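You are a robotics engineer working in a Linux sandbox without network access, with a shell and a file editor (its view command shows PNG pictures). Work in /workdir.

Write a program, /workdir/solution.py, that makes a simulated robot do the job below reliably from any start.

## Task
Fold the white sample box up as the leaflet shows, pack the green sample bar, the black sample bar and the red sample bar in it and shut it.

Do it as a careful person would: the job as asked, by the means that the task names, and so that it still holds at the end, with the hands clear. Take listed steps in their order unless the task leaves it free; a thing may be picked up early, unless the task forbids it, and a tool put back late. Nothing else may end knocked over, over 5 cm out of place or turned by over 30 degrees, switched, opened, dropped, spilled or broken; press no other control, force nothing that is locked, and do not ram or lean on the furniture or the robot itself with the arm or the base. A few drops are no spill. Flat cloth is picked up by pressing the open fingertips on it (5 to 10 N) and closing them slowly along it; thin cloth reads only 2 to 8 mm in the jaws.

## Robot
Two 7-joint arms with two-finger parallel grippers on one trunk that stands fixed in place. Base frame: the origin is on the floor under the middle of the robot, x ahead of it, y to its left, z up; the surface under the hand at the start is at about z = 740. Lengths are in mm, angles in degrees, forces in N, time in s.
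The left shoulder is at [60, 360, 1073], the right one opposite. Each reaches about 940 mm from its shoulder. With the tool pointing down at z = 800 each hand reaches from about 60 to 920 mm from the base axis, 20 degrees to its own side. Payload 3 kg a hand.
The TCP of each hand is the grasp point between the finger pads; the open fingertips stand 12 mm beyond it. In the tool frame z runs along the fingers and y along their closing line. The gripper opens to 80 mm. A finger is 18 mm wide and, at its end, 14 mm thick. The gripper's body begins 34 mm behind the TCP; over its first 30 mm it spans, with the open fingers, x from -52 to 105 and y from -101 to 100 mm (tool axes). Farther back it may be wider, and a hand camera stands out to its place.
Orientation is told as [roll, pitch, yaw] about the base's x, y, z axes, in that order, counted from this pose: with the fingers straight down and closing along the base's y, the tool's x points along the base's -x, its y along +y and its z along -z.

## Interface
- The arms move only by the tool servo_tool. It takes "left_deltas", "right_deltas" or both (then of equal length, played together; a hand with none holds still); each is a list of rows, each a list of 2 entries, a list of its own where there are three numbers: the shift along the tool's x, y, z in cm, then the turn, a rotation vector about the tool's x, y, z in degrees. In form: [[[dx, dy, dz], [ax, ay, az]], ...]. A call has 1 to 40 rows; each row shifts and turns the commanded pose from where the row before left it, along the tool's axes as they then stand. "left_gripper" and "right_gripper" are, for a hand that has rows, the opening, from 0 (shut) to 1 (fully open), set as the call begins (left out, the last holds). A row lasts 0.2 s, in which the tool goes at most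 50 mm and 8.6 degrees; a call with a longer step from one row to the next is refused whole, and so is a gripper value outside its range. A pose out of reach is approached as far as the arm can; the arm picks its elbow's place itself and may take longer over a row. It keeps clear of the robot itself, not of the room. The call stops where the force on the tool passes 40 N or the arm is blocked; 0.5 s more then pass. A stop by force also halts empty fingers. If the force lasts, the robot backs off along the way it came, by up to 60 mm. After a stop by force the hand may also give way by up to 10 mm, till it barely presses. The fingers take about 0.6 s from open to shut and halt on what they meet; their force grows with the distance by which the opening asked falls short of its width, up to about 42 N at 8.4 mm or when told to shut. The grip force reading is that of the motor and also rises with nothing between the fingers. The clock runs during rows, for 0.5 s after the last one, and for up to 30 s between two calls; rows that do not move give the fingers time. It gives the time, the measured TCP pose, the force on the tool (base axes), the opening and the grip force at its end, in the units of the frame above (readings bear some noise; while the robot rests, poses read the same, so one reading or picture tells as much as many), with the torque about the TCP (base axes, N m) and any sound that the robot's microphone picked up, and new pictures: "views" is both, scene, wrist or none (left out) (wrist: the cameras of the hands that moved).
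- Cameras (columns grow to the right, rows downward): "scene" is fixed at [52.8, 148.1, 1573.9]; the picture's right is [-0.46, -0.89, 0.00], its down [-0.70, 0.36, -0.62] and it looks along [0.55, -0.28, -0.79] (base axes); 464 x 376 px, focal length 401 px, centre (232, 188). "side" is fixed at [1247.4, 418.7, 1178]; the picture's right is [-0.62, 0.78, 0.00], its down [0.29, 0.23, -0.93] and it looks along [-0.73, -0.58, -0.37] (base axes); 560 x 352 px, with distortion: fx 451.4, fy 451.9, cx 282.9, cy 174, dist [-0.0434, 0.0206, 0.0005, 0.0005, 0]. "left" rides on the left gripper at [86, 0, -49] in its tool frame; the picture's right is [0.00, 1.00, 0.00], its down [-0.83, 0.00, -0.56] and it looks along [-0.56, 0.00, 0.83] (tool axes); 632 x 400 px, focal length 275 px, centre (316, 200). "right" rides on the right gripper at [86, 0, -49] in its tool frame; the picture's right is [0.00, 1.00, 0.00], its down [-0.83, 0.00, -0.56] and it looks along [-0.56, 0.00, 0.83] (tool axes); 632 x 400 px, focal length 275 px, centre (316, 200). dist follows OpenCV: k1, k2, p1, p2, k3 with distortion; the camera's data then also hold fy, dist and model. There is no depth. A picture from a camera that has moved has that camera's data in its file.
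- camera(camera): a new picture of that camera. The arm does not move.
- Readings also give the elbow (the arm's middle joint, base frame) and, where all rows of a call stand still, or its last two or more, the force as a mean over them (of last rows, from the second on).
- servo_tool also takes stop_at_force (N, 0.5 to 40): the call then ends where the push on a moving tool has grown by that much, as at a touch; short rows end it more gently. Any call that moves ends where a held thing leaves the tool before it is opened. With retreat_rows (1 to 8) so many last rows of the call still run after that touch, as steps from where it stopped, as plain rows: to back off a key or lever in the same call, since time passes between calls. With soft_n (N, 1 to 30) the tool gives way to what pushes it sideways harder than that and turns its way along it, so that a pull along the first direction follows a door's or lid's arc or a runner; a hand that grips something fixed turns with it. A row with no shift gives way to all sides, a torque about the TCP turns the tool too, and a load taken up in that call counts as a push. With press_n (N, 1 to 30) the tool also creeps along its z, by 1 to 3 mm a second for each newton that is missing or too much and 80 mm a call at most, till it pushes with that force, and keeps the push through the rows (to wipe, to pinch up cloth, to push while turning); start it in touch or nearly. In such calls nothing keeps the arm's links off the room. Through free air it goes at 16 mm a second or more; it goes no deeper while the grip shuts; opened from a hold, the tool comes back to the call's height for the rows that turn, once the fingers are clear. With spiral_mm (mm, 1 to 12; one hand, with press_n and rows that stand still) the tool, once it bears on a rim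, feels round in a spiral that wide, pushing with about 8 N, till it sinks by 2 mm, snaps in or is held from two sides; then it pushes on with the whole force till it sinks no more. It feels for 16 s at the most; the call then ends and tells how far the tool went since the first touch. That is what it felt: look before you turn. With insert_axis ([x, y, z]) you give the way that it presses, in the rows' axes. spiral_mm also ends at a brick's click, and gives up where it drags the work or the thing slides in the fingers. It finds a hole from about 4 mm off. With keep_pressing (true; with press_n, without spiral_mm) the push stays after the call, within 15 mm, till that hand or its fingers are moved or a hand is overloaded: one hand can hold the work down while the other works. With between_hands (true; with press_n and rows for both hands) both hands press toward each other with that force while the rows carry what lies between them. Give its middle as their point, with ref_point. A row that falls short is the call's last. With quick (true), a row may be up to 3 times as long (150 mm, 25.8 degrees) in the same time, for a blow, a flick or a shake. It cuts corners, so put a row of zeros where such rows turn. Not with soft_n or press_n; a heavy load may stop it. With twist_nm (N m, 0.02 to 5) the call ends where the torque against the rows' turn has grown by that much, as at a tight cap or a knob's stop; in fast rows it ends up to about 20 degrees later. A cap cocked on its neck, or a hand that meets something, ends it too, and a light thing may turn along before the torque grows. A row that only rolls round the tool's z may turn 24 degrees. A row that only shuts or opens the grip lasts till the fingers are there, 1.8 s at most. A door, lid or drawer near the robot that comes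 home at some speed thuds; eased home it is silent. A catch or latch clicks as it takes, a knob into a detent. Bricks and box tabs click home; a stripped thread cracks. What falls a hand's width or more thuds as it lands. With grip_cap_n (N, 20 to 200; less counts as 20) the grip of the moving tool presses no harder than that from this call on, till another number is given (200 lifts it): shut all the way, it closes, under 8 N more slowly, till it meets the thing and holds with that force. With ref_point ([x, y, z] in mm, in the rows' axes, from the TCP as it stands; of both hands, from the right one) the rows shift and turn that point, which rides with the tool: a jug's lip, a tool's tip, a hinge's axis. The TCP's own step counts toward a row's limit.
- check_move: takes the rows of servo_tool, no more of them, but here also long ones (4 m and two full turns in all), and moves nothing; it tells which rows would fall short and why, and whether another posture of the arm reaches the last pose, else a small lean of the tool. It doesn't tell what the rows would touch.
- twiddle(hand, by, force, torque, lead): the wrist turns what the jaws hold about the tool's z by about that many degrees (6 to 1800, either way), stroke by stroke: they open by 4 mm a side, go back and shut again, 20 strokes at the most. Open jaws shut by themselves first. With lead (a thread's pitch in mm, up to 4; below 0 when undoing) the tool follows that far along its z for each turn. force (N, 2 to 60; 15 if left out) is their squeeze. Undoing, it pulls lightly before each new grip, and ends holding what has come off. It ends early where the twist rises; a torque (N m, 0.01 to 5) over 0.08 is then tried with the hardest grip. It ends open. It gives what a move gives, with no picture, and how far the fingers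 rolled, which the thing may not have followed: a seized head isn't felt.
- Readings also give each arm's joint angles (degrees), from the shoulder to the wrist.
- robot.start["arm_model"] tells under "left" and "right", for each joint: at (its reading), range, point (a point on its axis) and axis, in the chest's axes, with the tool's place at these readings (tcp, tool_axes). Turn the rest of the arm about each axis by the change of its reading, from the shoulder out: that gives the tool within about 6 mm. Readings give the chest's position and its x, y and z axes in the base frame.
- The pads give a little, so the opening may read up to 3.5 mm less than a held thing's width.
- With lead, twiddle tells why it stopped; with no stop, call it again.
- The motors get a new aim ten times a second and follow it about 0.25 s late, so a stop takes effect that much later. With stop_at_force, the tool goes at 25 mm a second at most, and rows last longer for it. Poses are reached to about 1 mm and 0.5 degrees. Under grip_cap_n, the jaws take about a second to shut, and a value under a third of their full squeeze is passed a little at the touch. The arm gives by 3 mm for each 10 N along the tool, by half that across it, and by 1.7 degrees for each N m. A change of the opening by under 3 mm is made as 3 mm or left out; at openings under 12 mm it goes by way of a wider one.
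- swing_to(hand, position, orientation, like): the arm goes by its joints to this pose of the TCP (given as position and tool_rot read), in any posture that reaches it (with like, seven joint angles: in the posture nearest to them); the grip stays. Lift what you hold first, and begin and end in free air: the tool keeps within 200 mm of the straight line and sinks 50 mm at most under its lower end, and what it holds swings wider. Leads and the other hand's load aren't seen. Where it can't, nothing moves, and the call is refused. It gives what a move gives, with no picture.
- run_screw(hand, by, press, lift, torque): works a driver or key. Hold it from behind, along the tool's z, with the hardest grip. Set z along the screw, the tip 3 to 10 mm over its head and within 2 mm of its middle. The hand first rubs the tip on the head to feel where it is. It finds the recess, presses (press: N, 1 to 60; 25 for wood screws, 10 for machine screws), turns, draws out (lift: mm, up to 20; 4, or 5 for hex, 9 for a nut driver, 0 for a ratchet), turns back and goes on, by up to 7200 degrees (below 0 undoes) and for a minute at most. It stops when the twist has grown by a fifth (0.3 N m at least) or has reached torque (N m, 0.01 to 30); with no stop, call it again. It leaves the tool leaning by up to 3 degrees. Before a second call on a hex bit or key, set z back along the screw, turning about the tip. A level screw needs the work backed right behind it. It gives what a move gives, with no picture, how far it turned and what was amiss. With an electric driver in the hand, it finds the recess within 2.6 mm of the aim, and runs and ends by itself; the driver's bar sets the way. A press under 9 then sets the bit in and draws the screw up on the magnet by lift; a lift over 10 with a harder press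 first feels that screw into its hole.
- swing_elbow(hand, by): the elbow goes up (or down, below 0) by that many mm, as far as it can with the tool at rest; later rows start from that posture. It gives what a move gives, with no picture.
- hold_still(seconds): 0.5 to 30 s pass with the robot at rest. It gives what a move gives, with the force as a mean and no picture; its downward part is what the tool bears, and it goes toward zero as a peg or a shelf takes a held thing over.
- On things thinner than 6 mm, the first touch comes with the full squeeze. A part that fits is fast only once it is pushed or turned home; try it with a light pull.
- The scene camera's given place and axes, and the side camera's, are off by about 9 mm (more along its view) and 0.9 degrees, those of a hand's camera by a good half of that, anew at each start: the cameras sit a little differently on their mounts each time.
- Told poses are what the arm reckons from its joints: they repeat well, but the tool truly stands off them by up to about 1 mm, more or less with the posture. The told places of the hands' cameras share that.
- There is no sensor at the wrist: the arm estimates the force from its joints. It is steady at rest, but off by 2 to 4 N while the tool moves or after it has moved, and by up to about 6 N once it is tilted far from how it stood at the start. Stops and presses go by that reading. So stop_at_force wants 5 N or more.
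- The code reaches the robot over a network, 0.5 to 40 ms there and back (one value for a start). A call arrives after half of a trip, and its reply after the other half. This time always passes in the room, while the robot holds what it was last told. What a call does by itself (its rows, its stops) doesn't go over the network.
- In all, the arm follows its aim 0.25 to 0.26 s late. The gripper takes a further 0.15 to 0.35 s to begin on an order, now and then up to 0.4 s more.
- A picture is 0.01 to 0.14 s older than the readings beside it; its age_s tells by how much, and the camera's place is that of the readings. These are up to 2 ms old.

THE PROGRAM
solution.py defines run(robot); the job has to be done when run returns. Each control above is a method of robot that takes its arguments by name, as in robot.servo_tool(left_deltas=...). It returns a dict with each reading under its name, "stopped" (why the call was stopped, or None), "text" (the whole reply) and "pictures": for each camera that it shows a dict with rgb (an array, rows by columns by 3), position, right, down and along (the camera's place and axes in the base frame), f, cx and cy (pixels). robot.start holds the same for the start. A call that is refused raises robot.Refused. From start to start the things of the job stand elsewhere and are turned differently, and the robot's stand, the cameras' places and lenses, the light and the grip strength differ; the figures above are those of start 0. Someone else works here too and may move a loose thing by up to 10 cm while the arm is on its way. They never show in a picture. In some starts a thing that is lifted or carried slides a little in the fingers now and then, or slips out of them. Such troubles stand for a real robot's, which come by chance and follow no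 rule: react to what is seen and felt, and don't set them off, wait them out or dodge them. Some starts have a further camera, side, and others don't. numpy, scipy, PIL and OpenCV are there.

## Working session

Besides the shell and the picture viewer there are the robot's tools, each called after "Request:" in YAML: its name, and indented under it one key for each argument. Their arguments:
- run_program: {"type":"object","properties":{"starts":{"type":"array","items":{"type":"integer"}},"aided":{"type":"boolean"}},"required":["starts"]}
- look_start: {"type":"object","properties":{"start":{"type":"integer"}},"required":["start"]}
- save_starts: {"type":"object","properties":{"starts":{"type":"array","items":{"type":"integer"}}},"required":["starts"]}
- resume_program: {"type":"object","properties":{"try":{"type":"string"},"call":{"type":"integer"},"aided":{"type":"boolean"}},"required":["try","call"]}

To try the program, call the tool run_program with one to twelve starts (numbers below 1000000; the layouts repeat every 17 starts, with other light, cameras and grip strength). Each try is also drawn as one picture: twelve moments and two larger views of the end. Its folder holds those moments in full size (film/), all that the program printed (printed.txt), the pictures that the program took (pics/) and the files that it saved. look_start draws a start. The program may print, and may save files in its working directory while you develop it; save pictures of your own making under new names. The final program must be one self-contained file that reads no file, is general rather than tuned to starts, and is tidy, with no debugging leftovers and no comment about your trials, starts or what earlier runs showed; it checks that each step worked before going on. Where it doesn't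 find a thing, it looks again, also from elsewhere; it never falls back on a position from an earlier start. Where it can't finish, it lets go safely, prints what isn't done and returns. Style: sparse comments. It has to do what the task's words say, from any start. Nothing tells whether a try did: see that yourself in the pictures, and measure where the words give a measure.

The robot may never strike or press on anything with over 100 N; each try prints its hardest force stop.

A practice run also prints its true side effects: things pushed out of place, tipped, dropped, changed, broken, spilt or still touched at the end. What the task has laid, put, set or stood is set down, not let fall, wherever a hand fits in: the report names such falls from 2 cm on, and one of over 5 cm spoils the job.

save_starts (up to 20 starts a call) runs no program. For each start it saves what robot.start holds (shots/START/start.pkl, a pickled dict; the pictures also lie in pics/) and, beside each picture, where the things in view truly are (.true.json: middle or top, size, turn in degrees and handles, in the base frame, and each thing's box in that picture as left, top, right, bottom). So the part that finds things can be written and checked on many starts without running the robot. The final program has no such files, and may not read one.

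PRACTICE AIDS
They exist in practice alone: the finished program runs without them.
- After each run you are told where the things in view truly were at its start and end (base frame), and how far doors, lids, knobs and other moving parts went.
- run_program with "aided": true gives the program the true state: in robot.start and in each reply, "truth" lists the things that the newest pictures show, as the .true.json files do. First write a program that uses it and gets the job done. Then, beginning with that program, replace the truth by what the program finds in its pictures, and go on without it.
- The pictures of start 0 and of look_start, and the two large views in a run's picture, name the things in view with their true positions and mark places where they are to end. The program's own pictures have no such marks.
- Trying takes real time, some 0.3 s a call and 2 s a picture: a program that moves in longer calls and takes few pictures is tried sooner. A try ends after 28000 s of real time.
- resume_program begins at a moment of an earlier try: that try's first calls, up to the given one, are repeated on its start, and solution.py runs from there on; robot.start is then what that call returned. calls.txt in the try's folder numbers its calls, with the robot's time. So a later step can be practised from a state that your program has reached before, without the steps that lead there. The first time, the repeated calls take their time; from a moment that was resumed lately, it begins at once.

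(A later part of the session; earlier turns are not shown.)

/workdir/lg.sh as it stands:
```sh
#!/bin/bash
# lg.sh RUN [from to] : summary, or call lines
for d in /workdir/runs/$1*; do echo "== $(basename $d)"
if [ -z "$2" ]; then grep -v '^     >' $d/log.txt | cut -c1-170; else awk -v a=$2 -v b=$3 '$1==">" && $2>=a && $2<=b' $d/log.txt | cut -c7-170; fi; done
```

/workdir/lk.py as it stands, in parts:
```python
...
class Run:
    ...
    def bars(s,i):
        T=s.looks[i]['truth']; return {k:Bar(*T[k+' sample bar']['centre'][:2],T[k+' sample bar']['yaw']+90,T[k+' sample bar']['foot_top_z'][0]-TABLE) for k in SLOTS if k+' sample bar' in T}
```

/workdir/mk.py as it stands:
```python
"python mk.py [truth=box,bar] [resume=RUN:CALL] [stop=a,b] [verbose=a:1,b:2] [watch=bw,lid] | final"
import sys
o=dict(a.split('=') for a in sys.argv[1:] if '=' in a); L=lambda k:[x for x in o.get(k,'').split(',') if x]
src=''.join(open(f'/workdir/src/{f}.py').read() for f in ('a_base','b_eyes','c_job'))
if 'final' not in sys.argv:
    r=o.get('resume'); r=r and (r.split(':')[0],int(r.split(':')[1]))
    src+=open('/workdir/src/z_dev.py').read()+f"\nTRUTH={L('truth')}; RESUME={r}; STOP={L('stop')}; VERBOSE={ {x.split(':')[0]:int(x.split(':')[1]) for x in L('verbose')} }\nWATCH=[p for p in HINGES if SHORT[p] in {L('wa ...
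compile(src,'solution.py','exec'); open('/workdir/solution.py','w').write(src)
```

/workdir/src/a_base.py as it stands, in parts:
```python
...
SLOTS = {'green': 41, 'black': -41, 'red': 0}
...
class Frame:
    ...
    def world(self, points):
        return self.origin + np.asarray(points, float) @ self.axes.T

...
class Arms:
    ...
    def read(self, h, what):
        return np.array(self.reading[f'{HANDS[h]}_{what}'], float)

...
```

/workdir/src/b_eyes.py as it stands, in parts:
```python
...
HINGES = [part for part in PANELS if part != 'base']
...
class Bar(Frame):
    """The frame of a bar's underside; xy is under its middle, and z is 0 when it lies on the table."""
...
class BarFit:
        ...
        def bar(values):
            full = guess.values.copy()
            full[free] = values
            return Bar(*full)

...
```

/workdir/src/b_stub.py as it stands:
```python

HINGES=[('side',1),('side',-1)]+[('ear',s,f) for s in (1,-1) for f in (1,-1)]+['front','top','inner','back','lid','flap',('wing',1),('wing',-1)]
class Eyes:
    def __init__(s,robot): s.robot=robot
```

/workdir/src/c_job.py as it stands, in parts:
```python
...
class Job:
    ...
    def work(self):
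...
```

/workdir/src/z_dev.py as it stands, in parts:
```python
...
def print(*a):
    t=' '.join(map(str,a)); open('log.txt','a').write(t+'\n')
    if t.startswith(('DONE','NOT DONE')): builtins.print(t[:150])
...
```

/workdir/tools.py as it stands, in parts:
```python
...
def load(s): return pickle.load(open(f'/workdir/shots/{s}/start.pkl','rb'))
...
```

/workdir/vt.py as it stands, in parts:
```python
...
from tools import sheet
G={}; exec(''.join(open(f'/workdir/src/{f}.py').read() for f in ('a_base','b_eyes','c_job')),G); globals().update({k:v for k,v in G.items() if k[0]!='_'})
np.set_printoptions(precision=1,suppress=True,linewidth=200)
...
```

Request:
run_program:
  starts: [3,12,15,16]
  aided: true

```text
start 3: the program crashed; ended at 40 s after 25 calls; force stops 0; side effects: none; picture: runs/042_start3/film.png
truly, at the start (base frame, mm): white sample box middle [585.0, -228.0, 741.0], turned 55.0 degrees; green sample bar middle [790.0, -53.0, 749.0], turned -70.0 degrees; white sample box inside top [583.0, -227.0, 743.0], turned 55.0 degrees; black sample bar middle [812.0, -158.0, 749.0], turned 30.0 degrees; red sample bar middle [776.0, -380.0, 749.0], turned 96.0 degrees; sample box leaflet middle [499.0, -542.0, 873.0], turned 178.0 degrees; white sample box left side middle [517.0, -325.0, 741.0], turned to 0.0 degrees (shut 90.0, open 0.0); white sample box left front ear middle [599.0, -382.0, 741.0], turned to -0.0 degrees (shut 90.0, open 0.0); white sample box left back ear middle [437.0, -269.0, 741.0], turned to 0.0 degrees (shut 90.0, open 0.0); white sample box left lid wing middle [364.0, -206.0, 741.0], turned to 0.0 degrees (shut 90.0, open 0.0); white sample box right lid wing middle [487.0, -28.0, 741.0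], turned to 0.0 degrees (shut 90.0, open 0.0); white sample box front wall middle [665.0, -284.0, 741.0], turned to -0.0 degrees (shut 90.0, open 0.0); white sample box back wall middle [504.0, -172.0, 741.0], turned to -0.0 degrees (shut 90.0, open 0.0); white sample box wall top middle [686.0, -299.0, 741.0], turned to -0.0 degrees (shut 90.0, open 0.0); white sample box inner wall middle [706.0, -312.0, 741.0], turned to 0.0 degrees (shut 90.0, open 0.0); white sample box right back ear middle [572.0, -76.0, 741.0], turned to 0.0 degrees (shut 90.0, open 0.0)
truly, at the end (base frame, mm): white sample box middle [516.0, -118.0, 742.0], turned 81.0 degrees; green sample bar middle [790.0, -53.0, 749.0], turned -70.0 degrees; white sample box inside top [514.0, -118.0, 743.0], turned 81.0 degrees; black sample bar middle [812.0, -158.0, 749.0], turned 30.0 degrees; red sample bar middle [776.0, -380.0, 749.0], turned 96.0 degrees; white sample box right back ear middle [438.0, 14.0, 742.0], turned to 0.0 degrees (shut 90.0, open 0.0); white sample box left side middle [497.0, -235.0, 742.0], turned to 0.0 degrees (shut 90.0, open 0.0); white sample box left back ear middle [401.0, -219.0, 742.0], turned to 0.1 degrees (shut 90.0, open 0.0); white sample box right side middle [535.0, -2.0, 742.0], turned to 0.0 degrees (shut 90.0, open 0.0); white sample box right lid wing middle [342.0, 20.0, 742.0], turned to 0.0 degrees (shut 90.0, open 0.0); white sample box back wall middle [419.0, -102.0, 742.0], turned to -0.0 degrees (shut 90.0, open 0.0); white sample box left lid wing middle [307.0, -194.0, 742.0], turned to 0.0 degrees (shut 90.0, open 0.0); white sample box left front ear middle [596.0, -251.0, 742.0], turned to 0.0 degrees (shut 90.0, open 0.0); white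 sample box lid middle [327.0, -88.0, 742.0], turned to -0.0 degrees (shut 90.0, open 0.0); white sample box front wall middle [613.0, -134.0, 742.0], turned to 0.0 degrees (shut 90.0, open 0.0); white sample box right front ear middle [634.0, -18.0, 742.0], turned to 0.0 degrees (shut 90.0, open 0.0)
truly, parts that move: white sample box left side turns from 90 (shut) to 0 (open) degrees: 0 at the start, 0 to 0 on the way, 0 at the end; white sample box left front ear turns from 90 (shut) to 0 (open) degrees: -0 at the start, -0 to -0 on the way, 0 at the end; white sample box left back ear turns from 90 (shut) to 0 (open) degrees: 0 at the start, 0 to 0.1 on the way, 0.1 at the end; white sample box left lid wing turns from 90 (shut) to 0 (open) degrees: 0 at the start, 0 to 0 on the way, 0 at the end; white sample box right lid wing turns from 90 (shut) to 0 (open) degrees: 0 at the start, 0 to 0 on the way, 0 at the end; white sample box front wall turns from 90 (shut) to 0 (open) degrees: -0 at the start, -0 to -0 on the way, 0 at the end; white sample box back wall turns from 90 (shut) to 0 (open) degrees: -0 at the start, -0 to -0 on the way, -0 at the end; white sample box wall top turns from 90 (shut) to 0 (open) degrees: -0 at the start, -0 to -0 on the way, 0 at the end
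Traceback (most recent call last):
  File "solution.py", line 1502, in run
    try: job.work(); print('DONE',round(spy.t))
         ~~~~~~~~^^
  File "solution.py", line 853, in work
    self.step('folding up a side', lambda: self.angle['side', s] > 62, lambda: self.fold_side(s), self.first_place)
    ~~~~~~~~~^^^^^^^^^^^^^^^^^^^^^^^^^^^^^^^^^^^^^^^^^^^^^^^^^^^^^^^^^^^^^^^^^^^^^^^^^^^^^^^^^^^^^^^^^^^^^^^^^^^^^^
  File "solution.py", line 1496, in step2
    spy.verbose=max([v for x,v in VERBOSE.items() if x in name],default=0); step(name,*a,**k)
                                                                            ~~~~^^^^^^^^^^^^^
  File "solution.py", line 889, in step
    self.look()
    ~~~~~~~~~^^
  File "solution.py", line 1463, in look2
    before=dict(box=(*job.box.xy,job.box.yaw),angle=dict(job.angle)); t0=time.process_time(); look(); cpu=time.process_time()-t0
                                                                                              ~~~~^^
  File "solution.py", line 826, in look
    found = self.eyes.read_box(self.pictures, self.box, self.angle, self.seen, loose, packed)
  File "solution.py", line 691, in read_box
    guesses = [expected] + [before] * (max(abs(expected[part] - before[part]) for part in HINGES) > 20)
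                           ~~~~~~~~~^~~~~~~~~~~~~~~~~~~~~~~~~~~~~~~~~~~~~~~~~~~~~~~~~~~~~~~~~~~~~~~~~~~
TypeError: can't multiply sequence by non-int of type 'numpy.bool'

start 12: the program crashed; ended at 40 s after 26 calls; force stops 0; side effects: none; picture: runs/042_start12/film.png
truly, at the start (base frame, mm): white sample box middle [559.0, -104.0, 741.0], turned 89.0 degrees; green sample bar middle [775.0, -4.0, 749.0], turned 137.0 degrees; white sample box inside top [557.0, -104.0, 743.0], turned 89.0 degrees; black sample bar middle [821.0, -178.0, 749.0], turned -106.0 degrees; red sample bar middle [827.0, -312.0, 749.0], turned 0.0 degrees; sample box leaflet middle [519.0, -410.0, 873.0], turned 178.0 degrees; white sample box left back ear middle [459.0, -220.0, 741.0], turned to 0.0 degrees (shut 90.0, open 0.0); white sample box left side middle [557.0, -222.0, 741.0], turned to 0.0 degrees (shut 90.0, open 0.0); white sample box left lid wing middle [363.0, -209.0, 741.0], turned to 0.0 degrees (shut 90.0, open 0.0); white sample box left front ear middle [657.0, -224.0, 741.0], turned to -0.0 degrees (shut 90.0, open 0.0); white sample box right side middle [561.0, 14.0, 741.0], turned to 0.0 degrees (shut 90.0, open 0.0); white sample box back wall middle [460.0, -102.0, 741.0], turned to -0.0 degrees (shut 90.0, open 0.0); white sample box right back ear middle [463.0, 15.0, 741.0], turned to 0.0 degrees (shut 90.0, open 0.0); white sample box right front ear middle [661.0, 12.0, 741.0], turned to -0.0 degrees (shut 90.0, open 0.0); white sample box lid middle [367.0, -101.0, 741.0], turned to 0.0 degrees (shut 90.0, open 0.0); white sample box front wall middle [657.0, -106.0, 741.0], turned to -0.0 degrees (shut 90.0, open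 0.0)
truly, at the end (base frame, mm): white sample box middle [506.0, -49.0, 742.0], turned 91.0 degrees; green sample bar middle [775.0, -4.0, 749.0], turned 137.0 degrees; white sample box inside top [505.0, -49.0, 743.0], turned 91.0 degrees; black sample bar middle [821.0, -178.0, 749.0], turned -106.0 degrees; red sample bar middle [827.0, -312.0, 749.0], turned 0.0 degrees; white sample box left back ear middle [410.0, -168.0, 742.0], turned to 0.0 degrees (shut 90.0, open 0.0); white sample box right back ear middle [407.0, 68.0, 742.0], turned to 0.0 degrees (shut 90.0, open 0.0); white sample box left side middle [507.0, -168.0, 742.0], turned to 0.0 degrees (shut 90.0, open 0.0); white sample box right side middle [505.0, 69.0, 742.0], turned to 0.0 degrees (shut 90.0, open 0.0); sample box leaflet middle [519.0, -410.0, 873.0], turned 178.0 degrees; white sample box back wall middle [408.0, -50.0, 742.0], turned to -0.0 degrees (shut 90.0, open 0.0); white sample box left lid wing middle [313.0, -160.0, 742.0], turned to 0.1 degrees (shut 90.0, open 0.0); white sample box right lid wing middle [311.0, 57.0, 742.0], turned to 0.0 degrees (shut 90.0, open 0.0); white sample box left front ear middle [608.0, -166.0, 742.0], turned to 0.0 degrees (shut 90.0, open 0.0); white sample box right front ear middle [605.0, 70.0, 742.0], turned to 0.0 degrees (shut 90.0, open 0.0); white sample box lid middle [315.0, -51.0, 741.0], turned to 0.0 degrees (shut 90.0, open 0.0)
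truly, parts that move: white sample box left back ear turns from 90 (shut) to 0 (open) degrees: 0 at the start, 0 to 0 on the way, 0 at the end; white sample box left side turns from 90 (shut) to 0 (open) degrees: 0 at the start, 0 to 0 on the way, 0 at the end; white sample box left lid wing turns from 90 (shut) to 0 (open) degrees: 0 at the start, 0 to 0.1 on the way, 0.1 at the end; white sample box left front ear turns from 90 (shut) to 0 (open) degrees: -0 at the start, -0 to -0 on the way, 0 at the end; white sample box right side turns from 90 (shut) to 0 (open) degrees: 0 at the start, 0 to 0 on the way, 0 at the end; white sample box back wall turns from 90 (shut) to 0 (open) degrees: -0 at the start, -0 to -0 on the way, -0 at the end; white sample box right back ear turns from 90 (shut) to 0 (open) degrees: 0 at the start, 0 to 0 on the way, 0 at the end; white sample box right front ear turns from 90 (shut) to 0 (open) degrees: -0 at the start, -0 to -0 on the way, 0 at the end
Traceback (most recent call last):
  File "solution.py", line 1502, in run
    try: job.work(); print('DONE',round(spy.t))
         ~~~~~~~~^^
  File "solution.py", line 853, in work
    self.step('folding up a side', lambda: self.angle['side', s] > 62, lambda: self.fold_side(s), self.first_place)
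    ~~~~~~~~~^^^^^^^^^^^^^^^^^^^^^^^^^^^^^^^^^^^^^^^^^^^^^^^^^^^^^^^^^^^^^^^^^^^^^^^^^^^^^^^^^^^^^^^^^^^^^^^^^^^^^^
  File "solution.py", line 1496, in step2
    spy.verbose=max([v for x,v in VERBOSE.items() if x in name],default=0); step(name,*a,**k)
                                                                            ~~~~^^^^^^^^^^^^^
  File "solution.py", line 889, in step
    self.look()
    ~~~~~~~~~^^
  File "solution.py", line 1463, in look2
    before=dict(box=(*job.box.xy,job.box.yaw),angle=dict(job.angle)); t0=time.process_time(); look(); cpu=time.process_time()-t0
                                                                                              ~~~~^^
  File "solution.py", line 826, in look
    found = self.eyes.read_box(self.pictures, self.box, self.angle, self.seen, loose, packed)
  File "solution.py", line 691, in read_box
    guesses = [expected] + [before] * (max(abs(expected[part] - before[part]) for part in HINGES) > 20)
                           ~~~~~~~~~^~~~~~~~~~~~~~~~~~~~~~~~~~~~~~~~~~~~~~~~~~~~~~~~~~~~~~~~~~~~~~~~~~~
TypeError: can't multiply sequence by non-int of type 'numpy.bool'

start 15: the program crashed; ended at 42 s after 26 calls; force stops 0; side effects: none; picture: runs/042_start15/film.png
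truly, at the start (base frame, mm): white sample box middle [530.0, -104.0, 741.0], turned 55.0 degrees; green sample bar middle [810.0, 39.0, 749.0], turned 118.0 degrees; white sample box inside top [529.0, -103.0, 743.0], turned 55.0 degrees; black sample bar middle [827.0, -74.0, 749.0], turned 168.0 degrees; red sample bar middle [796.0, -228.0, 749.0], turned -15.0 degrees; white sample box left side middle [462.0, -201.0, 741.0], turned to 0.0 degrees (shut 90.0, open 0.0); white sample box left front ear middle [544.0, -258.0, 741.0], turned to -0.0 degrees (shut 90.0, open 0.0); sample box leaflet middle [639.0, -397.0, 873.0], turned 180.0 degrees; white sample box right back ear middle [519.0, 48.0, 741.0], turned to 0.0 degrees (shut 90.0, open 0.0); white sample box left back ear middle [383.0, -144.0, 741.0], turned to 0.0 degrees (shut 90.0, open 0.0); white sample box right lid wing middle [434.0, 96.0, 741.0], turned to 0.0 degrees (shut 90.0, open 0.0); white sample box right side middle [598.0, -8.0, 741.0], turned to 0.0 degrees (shut 90.0, open 0.0); white sample box front wall middle [611.0, -161.0, 741.0], turned to -0.0 degrees (shut 90.0, open 0.0); white sample box wall top middle [631.0, -175.0, 741.0], turned to -0.0 degrees (shut 90.0, open 0.0); white sample box inner wall middle [651.0, -189.0, 741.0], turned to 0.0 degrees (shut 90.0, open 0.0); white sample box back wall middle [450.0, -47.0, 741.0], turned to -0.0 degrees (shut 90.0, open 0.0)
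truly, at the end (base frame, mm): white sample box middle [505.0, -6.0, 742.0], turned 84.0 degrees; green sample bar middle [810.0, 39.0, 749.0], turned 118.0 degrees; white sample box inside top [504.0, -6.0, 743.0], turned 84.0 degrees; black sample bar middle [827.0, -74.0, 749.0], turned 168.0 degrees; red sample bar middle [796.0, -228.0, 749.0], turned -15.0 degrees; white sample box right back ear middle [421.0, 121.0, 742.0], turned to 0.0 degrees (shut 90.0, open 0.0); white sample box left side middle [493.0, -124.0, 742.0], turned to 0.0 degrees (shut 90.0, open 0.0); white sample box left back ear middle [396.0, -113.0, 742.0], turned to 0.0 degrees (shut 90.0, open 0.0); white sample box right side middle [518.0, 111.0, 742.0], turned to 0.0 degrees (shut 90.0, open 0.0); white sample box right lid wing middle [324.0, 122.0, 742.0], turned to 0.0 degrees (shut 90.0, open 0.0); white sample box back wall middle [408.0, 4.0, 742.0], turned to -0.0 degrees (shut 90.0, open 0.0); white sample box left front ear middle [593.0, -134.0, 742.0], turned to 0.0 degrees (shut 90.0, open 0.0); white sample box left lid wing middle [301.0, -93.0, 742.0], turned to 0.1 degrees (shut 90.0, open 0.0); white sample box right front ear middle [618.0, 100.0, 742.0], turned to 0.0 degrees (shut 90.0, open 0.0); white sample box lid middle [315.0, 14.0, 741.0], turned to 0.0 degrees (shut 90.0, open 0.0); white sample box front wall middle [603.0, -17.0, 741.0], turned to 0.0 degrees (shut 90.0, open 0.0)
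truly, parts that move: white sample box left side turns from 90 (shut) to 0 (open) degrees: 0 at the start, 0 to 0 on the way, 0 at the end; white sample box left front ear turns from 90 (shut) to 0 (open) degrees: -0 at the start, -0 to -0 on the way, 0 at the end; white sample box right back ear turns from 90 (shut) to 0 (open) degrees: 0 at the start, 0 to 0 on the way, 0 at the end; white sample box left back ear turns from 90 (shut) to 0 (open) degrees: 0 at the start, 0 to 0 on the way, 0 at the end; white sample box right lid wing turns from 90 (shut) to 0 (open) degrees: 0 at the start, 0 to 0 on the way, 0 at the end; white sample box right side turns from 90 (shut) to 0 (open) degrees: 0 at the start, 0 to 0 on the way, 0 at the end; white sample box front wall turns from 90 (shut) to 0 (open) degrees: -0 at the start, -0 to -0 on the way, 0 at the end; white sample box wall top turns from 90 (shut) to 0 (open) degrees: -0 at the start, -0 to 0.1 on the way, 0.1 at the end
Traceback (most recent call last):
  File "solution.py", line 1502, in run
    try: job.work(); print('DONE',round(spy.t))
         ~~~~~~~~^^
  File "solution.py", line 853, in work
    self.step('folding up a side', lambda: self.angle['side', s] > 62, lambda: self.fold_side(s), self.first_place)
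    ~~~~~~~~~^^^^^^^^^^^^^^^^^^^^^^^^^^^^^^^^^^^^^^^^^^^^^^^^^^^^^^^^^^^^^^^^^^^^^^^^^^^^^^^^^^^^^^^^^^^^^^^^^^^^^^
  File "solution.py", line 1496, in step2
    spy.verbose=max([v for x,v in VERBOSE.items() if x in name],default=0); step(name,*a,**k)
                                                                            ~~~~^^^^^^^^^^^^^
  File "solution.py", line 889, in step
    self.look()
    ~~~~~~~~~^^
  File "solution.py", line 1463, in look2
    before=dict(box=(*job.box.xy,job.box.yaw),angle=dict(job.angle)); t0=time.process_time(); look(); cpu=time.process_time()-t0
                                                                                              ~~~~^^
  File "solution.py", line 826, in look
    found = self.eyes.read_box(self.pictures, self.box, self.angle, self.seen, loose, packed)
  File "solution.py", line 691, in read_box
    guesses = [expected] + [before] * (max(abs(expected[part] - before[part]) for part in HINGES) > 20)
                           ~~~~~~~~~^~~~~~~~~~~~~~~~~~~~~~~~~~~~~~~~~~~~~~~~~~~~~~~~~~~~~~~~~~~~~~~~~~~
TypeError: can't multiply sequence by non-int of type 'numpy.bool'

start 16: the program crashed; ended at 42 s after 25 calls; force stops 0; side effects: none; picture: runs/042_start16/film.png
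truly, at the start (base frame, mm): white sample box middle [564.0, -153.0, 741.0], turned 74.0 degrees; green sample bar middle [813.0, 100.0, 749.0], turned -174.0 degrees; white sample box inside top [562.0, -153.0, 743.0], turned 74.0 degrees; black sample bar middle [791.0, -93.0, 749.0], turned -171.0 degrees; red sample bar middle [770.0, -251.0, 749.0], turned -24.0 degrees; white sample box right back ear middle [502.0, -13.0, 741.0], turned to 0.0 degrees (shut 90.0, open 0.0); sample box leaflet middle [617.0, -417.0, 873.0], turned 179.0 degrees; white sample box right lid wing middle [406.0, 4.0, 741.0], turned to 0.0 degrees (shut 90.0, open 0.0); white sample box left side middle [532.0, -267.0, 741.0], turned to 0.0 degrees (shut 90.0, open 0.0); white sample box right side middle [596.0, -40.0, 741.0], turned to 0.0 degrees (shut 90.0, open 0.0); white sample box left back ear middle [438.0, -240.0, 741.0], turned to 0.0 degrees (shut 90.0, open 0.0); white sample box left front ear middle [628.0, -294.0, 741.0], turned to -0.0 degrees (shut 90.0, open 0.0); white sample box back wall middle [469.0, -127.0, 741.0], turned to -0.0 degrees (shut 90.0, open 0.0); white sample box lid middle [380.0, -101.0, 741.0], turned to 0.0 degrees (shut 90.0, open 0.0); white sample box front wall middle [658.0, -180.0, 741.0], turned to -0.0 degrees (shut 90.0, open 0.0); white sample box left lid wing middle [348.0, -205.0, 741.0], turned to 0.0 degrees (shut 90.0, open 0.0)
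truly, at the end (base frame, mm): white sample box middle [513.0, 36.0, 742.0], turned 90.0 degrees; green sample bar middle [813.0, 100.0, 749.0], turned -174.0 degrees; white sample box inside top [511.0, 36.0, 743.0], turned 90.0 degrees; black sample bar middle [791.0, -93.0, 749.0], turned -171.0 degrees; red sample bar middle [770.0, -251.0, 749.0], turned -24.0 degrees; white sample box left back ear middle [414.0, -81.0, 742.0], turned to 0.0 degrees (shut 90.0, open 0.0); white sample box right back ear middle [416.0, 155.0, 742.0], turned to 0.0 degrees (shut 90.0, open 0.0); white sample box left side middle [512.0, -82.0, 742.0], turned to 0.0 degrees (shut 90.0, open 0.0); white sample box right side middle [514.0, 154.0, 742.0], turned to 0.0 degrees (shut 90.0, open 0.0); white sample box back wall middle [415.0, 37.0, 742.0], turned to -0.0 degrees (shut 90.0, open 0.0); white sample box left lid wing middle [318.0, -70.0, 742.0], turned to 0.1 degrees (shut 90.0, open 0.0); white sample box right lid wing middle [320.0, 146.0, 742.0], turned to 0.1 degrees (shut 90.0, open 0.0); white sample box left front ear middle [612.0, -82.0, 742.0], turned to 0.0 degrees (shut 90.0, open 0.0); white sample box right front ear middle [614.0, 154.0, 742.0], turned to 0.0 degrees (shut 90.0, open 0.0); white sample box lid middle [322.0, 38.0, 742.0], turned to 0.0 degrees (shut 90.0, open 0.0); white sample box front wall middle [611.0, 36.0, 741.0], turned to 0.0 degrees (shut 90.0, open 0.0)
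truly, parts that move: white sample box right back ear turns from 90 (shut) to 0 (open) degrees: 0 at the start, 0 to 0 on the way, 0 at the end; white sample box right lid wing turns from 90 (shut) to 0 (open) degrees: 0 at the start, 0 to 0.1 on the way, 0.1 at the end; white sample box left side turns from 90 (shut) to 0 (open) degrees: 0 at the start, 0 to 0 on the way, 0 at the end; white sample box right side turns from 90 (shut) to 0 (open) degrees: 0 at the start, 0 to 0 on the way, 0 at the end; white sample box left back ear turns from 90 (shut) to 0 (open) degrees: 0 at the start, 0 to 0 on the way, 0 at the end; white sample box left front ear turns from 90 (shut) to 0 (open) degrees: -0 at the start, -0 to -0 on the way, 0 at the end; white sample box back wall turns from 90 (shut) to 0 (open) degrees: -0 at the start, -0 to -0 on the way, -0 at the end; white sample box lid turns from 90 (shut) to 0 (open) degrees: 0 at the start, 0 to 0 on the way, 0 at the end
Traceback (most recent call last):
  File "solution.py", line 1502, in run
    try: job.work(); print('DONE',round(spy.t))
         ~~~~~~~~^^
  File "solution.py", line 853, in work
    self.step('folding up a side', lambda: self.angle['side', s] > 62, lambda: self.fold_side(s), self.first_place)
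    ~~~~~~~~~^^^^^^^^^^^^^^^^^^^^^^^^^^^^^^^^^^^^^^^^^^^^^^^^^^^^^^^^^^^^^^^^^^^^^^^^^^^^^^^^^^^^^^^^^^^^^^^^^^^^^^
  File "solution.py", line 1496, in step2
    spy.verbose=max([v for x,v in VERBOSE.items() if x in name],default=0); step(name,*a,**k)
                                                                            ~~~~^^^^^^^^^^^^^
  File "solution.py", line 889, in step
    self.look()
    ~~~~~~~~~^^
  File "solution.py", line 1463, in look2
    before=dict(box=(*job.box.xy,job.box.yaw),angle=dict(job.angle)); t0=time.process_time(); look(); cpu=time.process_time()-t0
                                                                                              ~~~~^^
  File "solution.py", line 826, in look
    found = self.eyes.read_box(self.pictures, self.box, self.angle, self.seen, loose, packed)
  File "solution.py", line 691, in read_box
    guesses = [expected] + [before] * (max(abs(expected[part] - before[part]) for part in HINGES) > 20)
                           ~~~~~~~~~^~~~~~~~~~~~~~~~~~~~~~~~~~~~~~~~~~~~~~~~~~~~~~~~~~~~~~~~~~~~~~~~~~~
TypeError: can't multiply sequence by non-int of type 'numpy.bool'
```

```bash
cd /workdir && python - <<'E'
s=open('src/b_eyes.py').read()
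s=s.replace("guesses = [expected] + [before] * (max(abs(expected[part] - before[part]) for part in HINGES) > 20)",
"guesses = [expected, before] if max(abs(expected[part] - before[part]) for part in HINGES) > 20 else [expected]")
open('src/b_eyes.py','w').write(s)
s=open('src/z_dev.py').read()
s+='''    except Exception as why:
        import traceback; print(traceback.format_exc()[-900:]); print('NOT DONE crash',repr(why))
'''
open('src/z_dev.py','w').write(s)
E
cat dry2.py; ./lg.sh 042
```

```text
"kinematic dry run of src: python dry2.py starts margin"
import sys,json,numpy as np,geo,arm,traceback
from tools import load,truth
from scipy.spatial.transform import Rotation as Rot
G={}; exec(''.join(open(f'src/{f}.py').read() for f in ('a_base','b_stub','c_job')),G); globals().update({k:v for k,v in G.items() if k[0]!='_'})
MARGIN=int(sys.argv[2]) if len(sys.argv)>2 else 8
geo.pts.__defaults__=(14,)
KEY={'front':'fw','top':'wt','inner':'iw','back':'bw','lid':'lid','flap':'lf'}
for s_,n in ((1,'r'),(-1,'l')): KEY.update({('side',s_):n+'s',('wing',s_):n+'lw',('ear',s_,1):n+'fe',('ear',s_,-1):n+'be'})
class Fake:
    class Refused(Exception): pass
    def __init__(s,n):
        s.start=load(n); s.r=dict(s.start); s.T=truth(n); s.t=0; s.calls=0; s.g={1:80,-1:80}; s.worst={}
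        s.p={h:(np.array(s.r[HANDS[h]+'_position']),Rot.from_euler('xyz',s.r[HANDS[h]+'_tool_rot'],degrees=True).as_matrix()@DOWN) for h in HANDS}
        l=s.T['sample box leaflet']; s.leaf=Frame(*l['centre'][:2],l['yaw']+180)
    def reply(s):
        s.calls+=1
        for h,(p,R) in s.p.items():
            s.r[HANDS[h]+'_position']=p; s.r[HANDS[h]+'_tool_rot']=Rot.from_matrix(R@DOWN).as_euler('xyz',degrees=True)
            f=s.where()[0]
            s.r[HANDS[h]+'_grip_width']=s.g[h] or (40 if f=='carry_bar' else 9 if f in('pinch_front',) else 0)
        s.r['text']=''; return dict(s.r)
    def where(s):
        st=[f for f in traceback.extract_stack() if f.filename=='<string>' and f.name not in('go','move','servo','grip','step','work','<lambda>','run','lean')]
        return (st[-1].name,st[-1].lineno-NB) if st else ('',0)
    def hold_still(s,seconds): s.t+=seconds; return s.reply()
    def servo_tool(s,**k):
        hs=[h for h in HANDS if HANDS[h]+'_deltas' in k]; n=len(k[HANDS[hs[0]]+'_deltas']); assert 1<=n<=40; s.t+=.5
        for h in hs:
            if HANDS[h]+'_gripper' in k: s.g[h]=80*k[HANDS[h]+'_gripper']; assert 0<=s.g[h]<=80
        for i in range(n):
            d=0
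            for h in hs:
                a,b=map(np.array,k[HANDS[h]+'_deltas'][i]); p,R=s.p[h]; assert np.linalg.norm(a)<=5 and np.linalg.norm(b)<=8.6,(a,b,s.where())
                s.p[h]=p+R@a*10,R@about(b); d=max(d,np.linalg.norm(a)*10)
            s.t+=max(.2,d/25 if 'stop_at_force' in k else 0)
            if i%3==1 or i==n-1: s.check(hs,i%6==1 or i==n-1)
        return s.reply()
    def note(s,kind,val,what,lim):
        if val<lim:
            key=(s.job.doing[-12:],kind); what=(what,*s.where())
            if key not in s.worst or val<s.worst[key][0]: s.worst[key]=(round(val),what)
    def check(s,hs,full):
        d=geo.handhand(s.p[1],s.g[1],s.p[-1],s.g[-1]); s.note('hh',*d,MARGIN)
        for h in hs:
            p,R=s.p[h]
            for k,P in geo.cloud(s.g[h]).items():
                Q=s.leaf.local(P@R.T+p); a=np.array([0,-169,265.])/314; w=Q-[0,96,0]; t=np.clip(w@a,0,314)
                d=np.linalg.norm(w-t[:,None]*a-np.c_[np.clip(w[:,0],-210,210),0*t,0*t],axis=1).min(); s.note('leaf',d,k,25)
            b=s.job.box
            if b is not None and p[2]<1000:
                c,e=geo.handcard(b.local(p),b.axes.T@R,s.g[h],{KEY[k]:v for k,v in s.job.angle.items()},-2000); s.note('card',*c,min(MARGIN,4)); s.job.doing.startswith('raising') or s.note('table',*e,MARGIN)
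        if full:
            Q={}
            for h in HANDS:
                if h in hs or h not in s.Q: s.Q[h]=arm.nominal(HANDS[h],*s.p[h])
                Q[h],e=s.Q[h]; s.note('reach',-e,(h,Q[h].round().tolist()),-.5); s.note('j6',Q[h][5],h,-12)
            for a in arm.armarm(Q[1],Q[-1]): 'flap' in s.job.doing or s.note('arm',a[0],a[1:],185 if 'fore' in a else 135)
    Q={}
NB=len((open('src/a_base.py').read()+open('src/b_stub.py').read()).splitlines())
def lean(s,dirs,force,first,limit):
    s.move({h:[shifted(s.aim[h],d*(5 if d[2] else min(first,5)))] for h,d in dirs.items()},rest=8); return first+7 if first>2 else 4
Arms.lean=lean; Arms.straighten=lambda s,h:None
mv=Arms.move
def move(s,*a,**k): mv(s,*a,**k); return bool(k.get('feel'))
Arms.move=move
for n in map(int,sys.argv[1].split(',')):
    r=Fake(n); job=r.job=Job(r); T=r.T; b=T['white sample box']; box0=Frame(*b['centre'][:2],b['yaw']-90)
    bars={k:Frame(*T[k+' sample bar']['centre'][:2],T[k+' sample bar']['yaw']+90) for k in SLOTS}
    E=job.eyes; E.picture=lambda *a:None; E.find_box=lambda *a:box0; E.calibrate=lambda *a:box0; E.table_edges=lambda p:json.load(open('edges.json'))[str(n)]
    E.read_box=lambda p,box,angle,bars:(box,angle); E.find_bar=lambda p,name,near=None:bars[name]
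    def wrap_(name,after):
        f=getattr(job,name)
        def g(*a): out=f(*a); after(out,*a); return out
        setattr(job,name,g)
    at=lambda v:Frame(*job.box.world((-3,v,0))[:2],0,3)
    wrap_('carry_bar',lambda o,h,k:bars.update({k:at(SLOTS[k])})); wrap_('spread',lambda o,*a:bars.update(green=at(60),black=at(-60)))
    wrap_('free_spot',lambda o,k,bar:(bars.update({k:Frame(*o,bar.yaw)}),print('  slide',k,bar.xy,o)))
    wrap_('seat_tabs',lambda o:setattr(job,'locked',True))
    job.doing='survey'; job.work()
    print('start',n,'time',round(r.t),'calls',r.calls)
    for k,v in r.worst.items(): print('  ',k,v)
== 042_start12
17 22s survey 0 (559,-104,-1)   
== 042_start15
17 23s survey 0 (530,-104,-35)   
== 042_start16
   bar error 13 green [-4. -1.  0. -0.] [813.0, 100.0, 749.0] 0
16 22s survey 0 (564,-153,-16)   
== 042_start3
   bar error 13 black [-4.  0.  0. -0.] [812.0, -158.0, 749.0] 0
16 22s survey 0 (585,-228,-35)   
```

```bash
cd /workdir && rm src/b_stub.py && python - <<'E'
s=open('dry2.py').read()
s=s.replace("'b_stub'","'b_eyes'").replace("src/b_stub.py","src/b_eyes.py")
a=s.index("    bars={k:Frame(")
s=s[:a]+'''    bars={k:Bar(*T[k+' sample bar']['centre'][:2],T[k+' sample bar']['yaw']+90) for k in SLOTS}
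    class Pic:
        wood=np.ones((4,4)); cover=lambda s,x:np.zeros((4,4),bool); project=lambda s,p:p[:,:2]; pick=lambda s,i,p:np.zeros(len(p))
    E=job.eyes; E.picture=lambda *a:Pic(); E.find_box=lambda *a:box0; E.calibrate=lambda *a:box0; E.table_edges=lambda p:map(int,json.load(open('edges.json'))[str(n)])
    E.read_box=lambda p,box,angle,*a:(box,dict(angle)); E.find_bar=lambda p,name,*a:bars[name]
    E.find_leaflets=lambda p:[Frame(*r.leaf.world((0,96.5,0))[:2],r.leaf.yaw)]
    def wrap_(name,after):
        f=getattr(job,name)
        def g(*a): out=f(*a); after(out,*a); return out
        setattr(job,name,g)
    at=lambda v:Bar(*job.box.world((-3,v,0))[:2],0,3)
    wrap_('carry_bar',lambda o,h,k:bars.update({k:at(SLOTS[k])})); wrap_('spread',lambda o,*a:bars.update(green=at(60),black=at(-60)))
    wrap_('free_spot',lambda o,k,bar,p:(bars.update({k:Bar(*o,bar.yaw)}),print('  slide',k,bar.xy.round(),o.round())))
    wrap_('seat_tabs',lambda o:setattr(job,'locked',True))
    job.doing='survey'; job.work()
    print('start',n,'time',round(r.t),'calls',r.calls)
    for k,v in r.worst.items():
        if k[1] in ('leaf','reach','arm','j6','hh'): print('  ',k,v)
'''
open('dry2.py','w').write(s)
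E
(python dry2.py 3,15 4 > v/d1.txt 2>&1 &) ; python dry2.py 12,16 4 2>&1 | cut -c1-160; sleep 20; cut -c1-160 v/d1.txt
```

```text
rolling over the front wall: the double wall is not between the fingers
locking the tabs: the double wall is not between the fingers
locking the tabs: the double wall is not between the fingers
locking the tabs: the double wall is not between the fingers
locking the tabs: the double wall is not between the fingers
Traceback (most recent call last):
  File "/workdir/dry2.py", line 83, in <module>
    job.doing='survey'; job.work()
                        ~~~~~~~~^^
  File "<string>", line 860, in work
  File "<string>", line 878, in step
Stuck: it did not work after several tries
rolling over the front wall: the double wall is not between the fingers
locking the tabs: the double wall is not between the fingers
locking the tabs: the double wall is not between the fingers
locking the tabs: the double wall is not between the fingers
locking the tabs: the double wall is not between the fingers
Traceback (most recent call last):
  File "/workdir/dry2.py", line 83, in <module>
    job.doing='survey'; job.work()
                        ~~~~~~~~^^
  File "<string>", line 860, in work
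  File "<string>", line 878, in step
Stuck: it did not work after several tries
```

```bash
cd /workdir && sed -i "s/f in('pinch_front',)/f in('pinch_front','seat_tabs')/" dry2.py && (python dry2.py 3,15 4 > v/d1.txt 2>&1 & python dry2.py 12,16 4 > v/d2.txt 2>&1; wait); cut -c1-160 v/d1.txt v/d2.txt
```

```text
  slide green [790. -53.] [760. -63.]
start 3 time 633 calls 244
   ('ng up a side', 'arm') (168, (('l7', 'fore'), 'slide_box', 180))
   ('e front wall', 'j6') (-18, (-1, 'fold_front', 358))
   ('ng up a wing', 'arm') (184, (('l7', 'fore'), 'fold_over', 269))
  slide green [810.  39.] [750.  39.]
  slide black [827. -74.] [ 777. -104.]
  slide red [ 796. -228.] [ 796. -198.]
start 15 time 667 calls 258
  slide green [775.  -4.] [755. -54.]
  slide black [ 821. -178.] [ 801. -188.]
start 12 time 648 calls 251
   ('ng up a side', 'arm') (163, (('l7', 'fore'), 'drag', 200))
   ('ng up a side', 'leaf') (24, ('body', 'lift_edge', 254))
   ('e front wall', 'j6') (-16, (-1, 'hold_down', 234))
   (' the red bar', 'leaf') (17, ('body', 'carry_bar', 603))
   ('ting the lid', 'leaf') (21, ('cam', 'lower_lid', 428))
  slide green [813. 100.] [773. 100.]
  slide red [ 770. -251.] [ 770. -221.]
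start 16 time 650 calls 251
   ('ng up a side', 'arm') (179, (('l7', 'fore'), 'drag', 201))
   ('he back wall', 'reach') (-3, ((1, [-44.0, -43.0, 64.0, 173.0, 90.0, 75.0, -143.0]), 'pinch_front', 212))
```

```bash
cd /workdir && python mk.py
```

```text
(no output)
```

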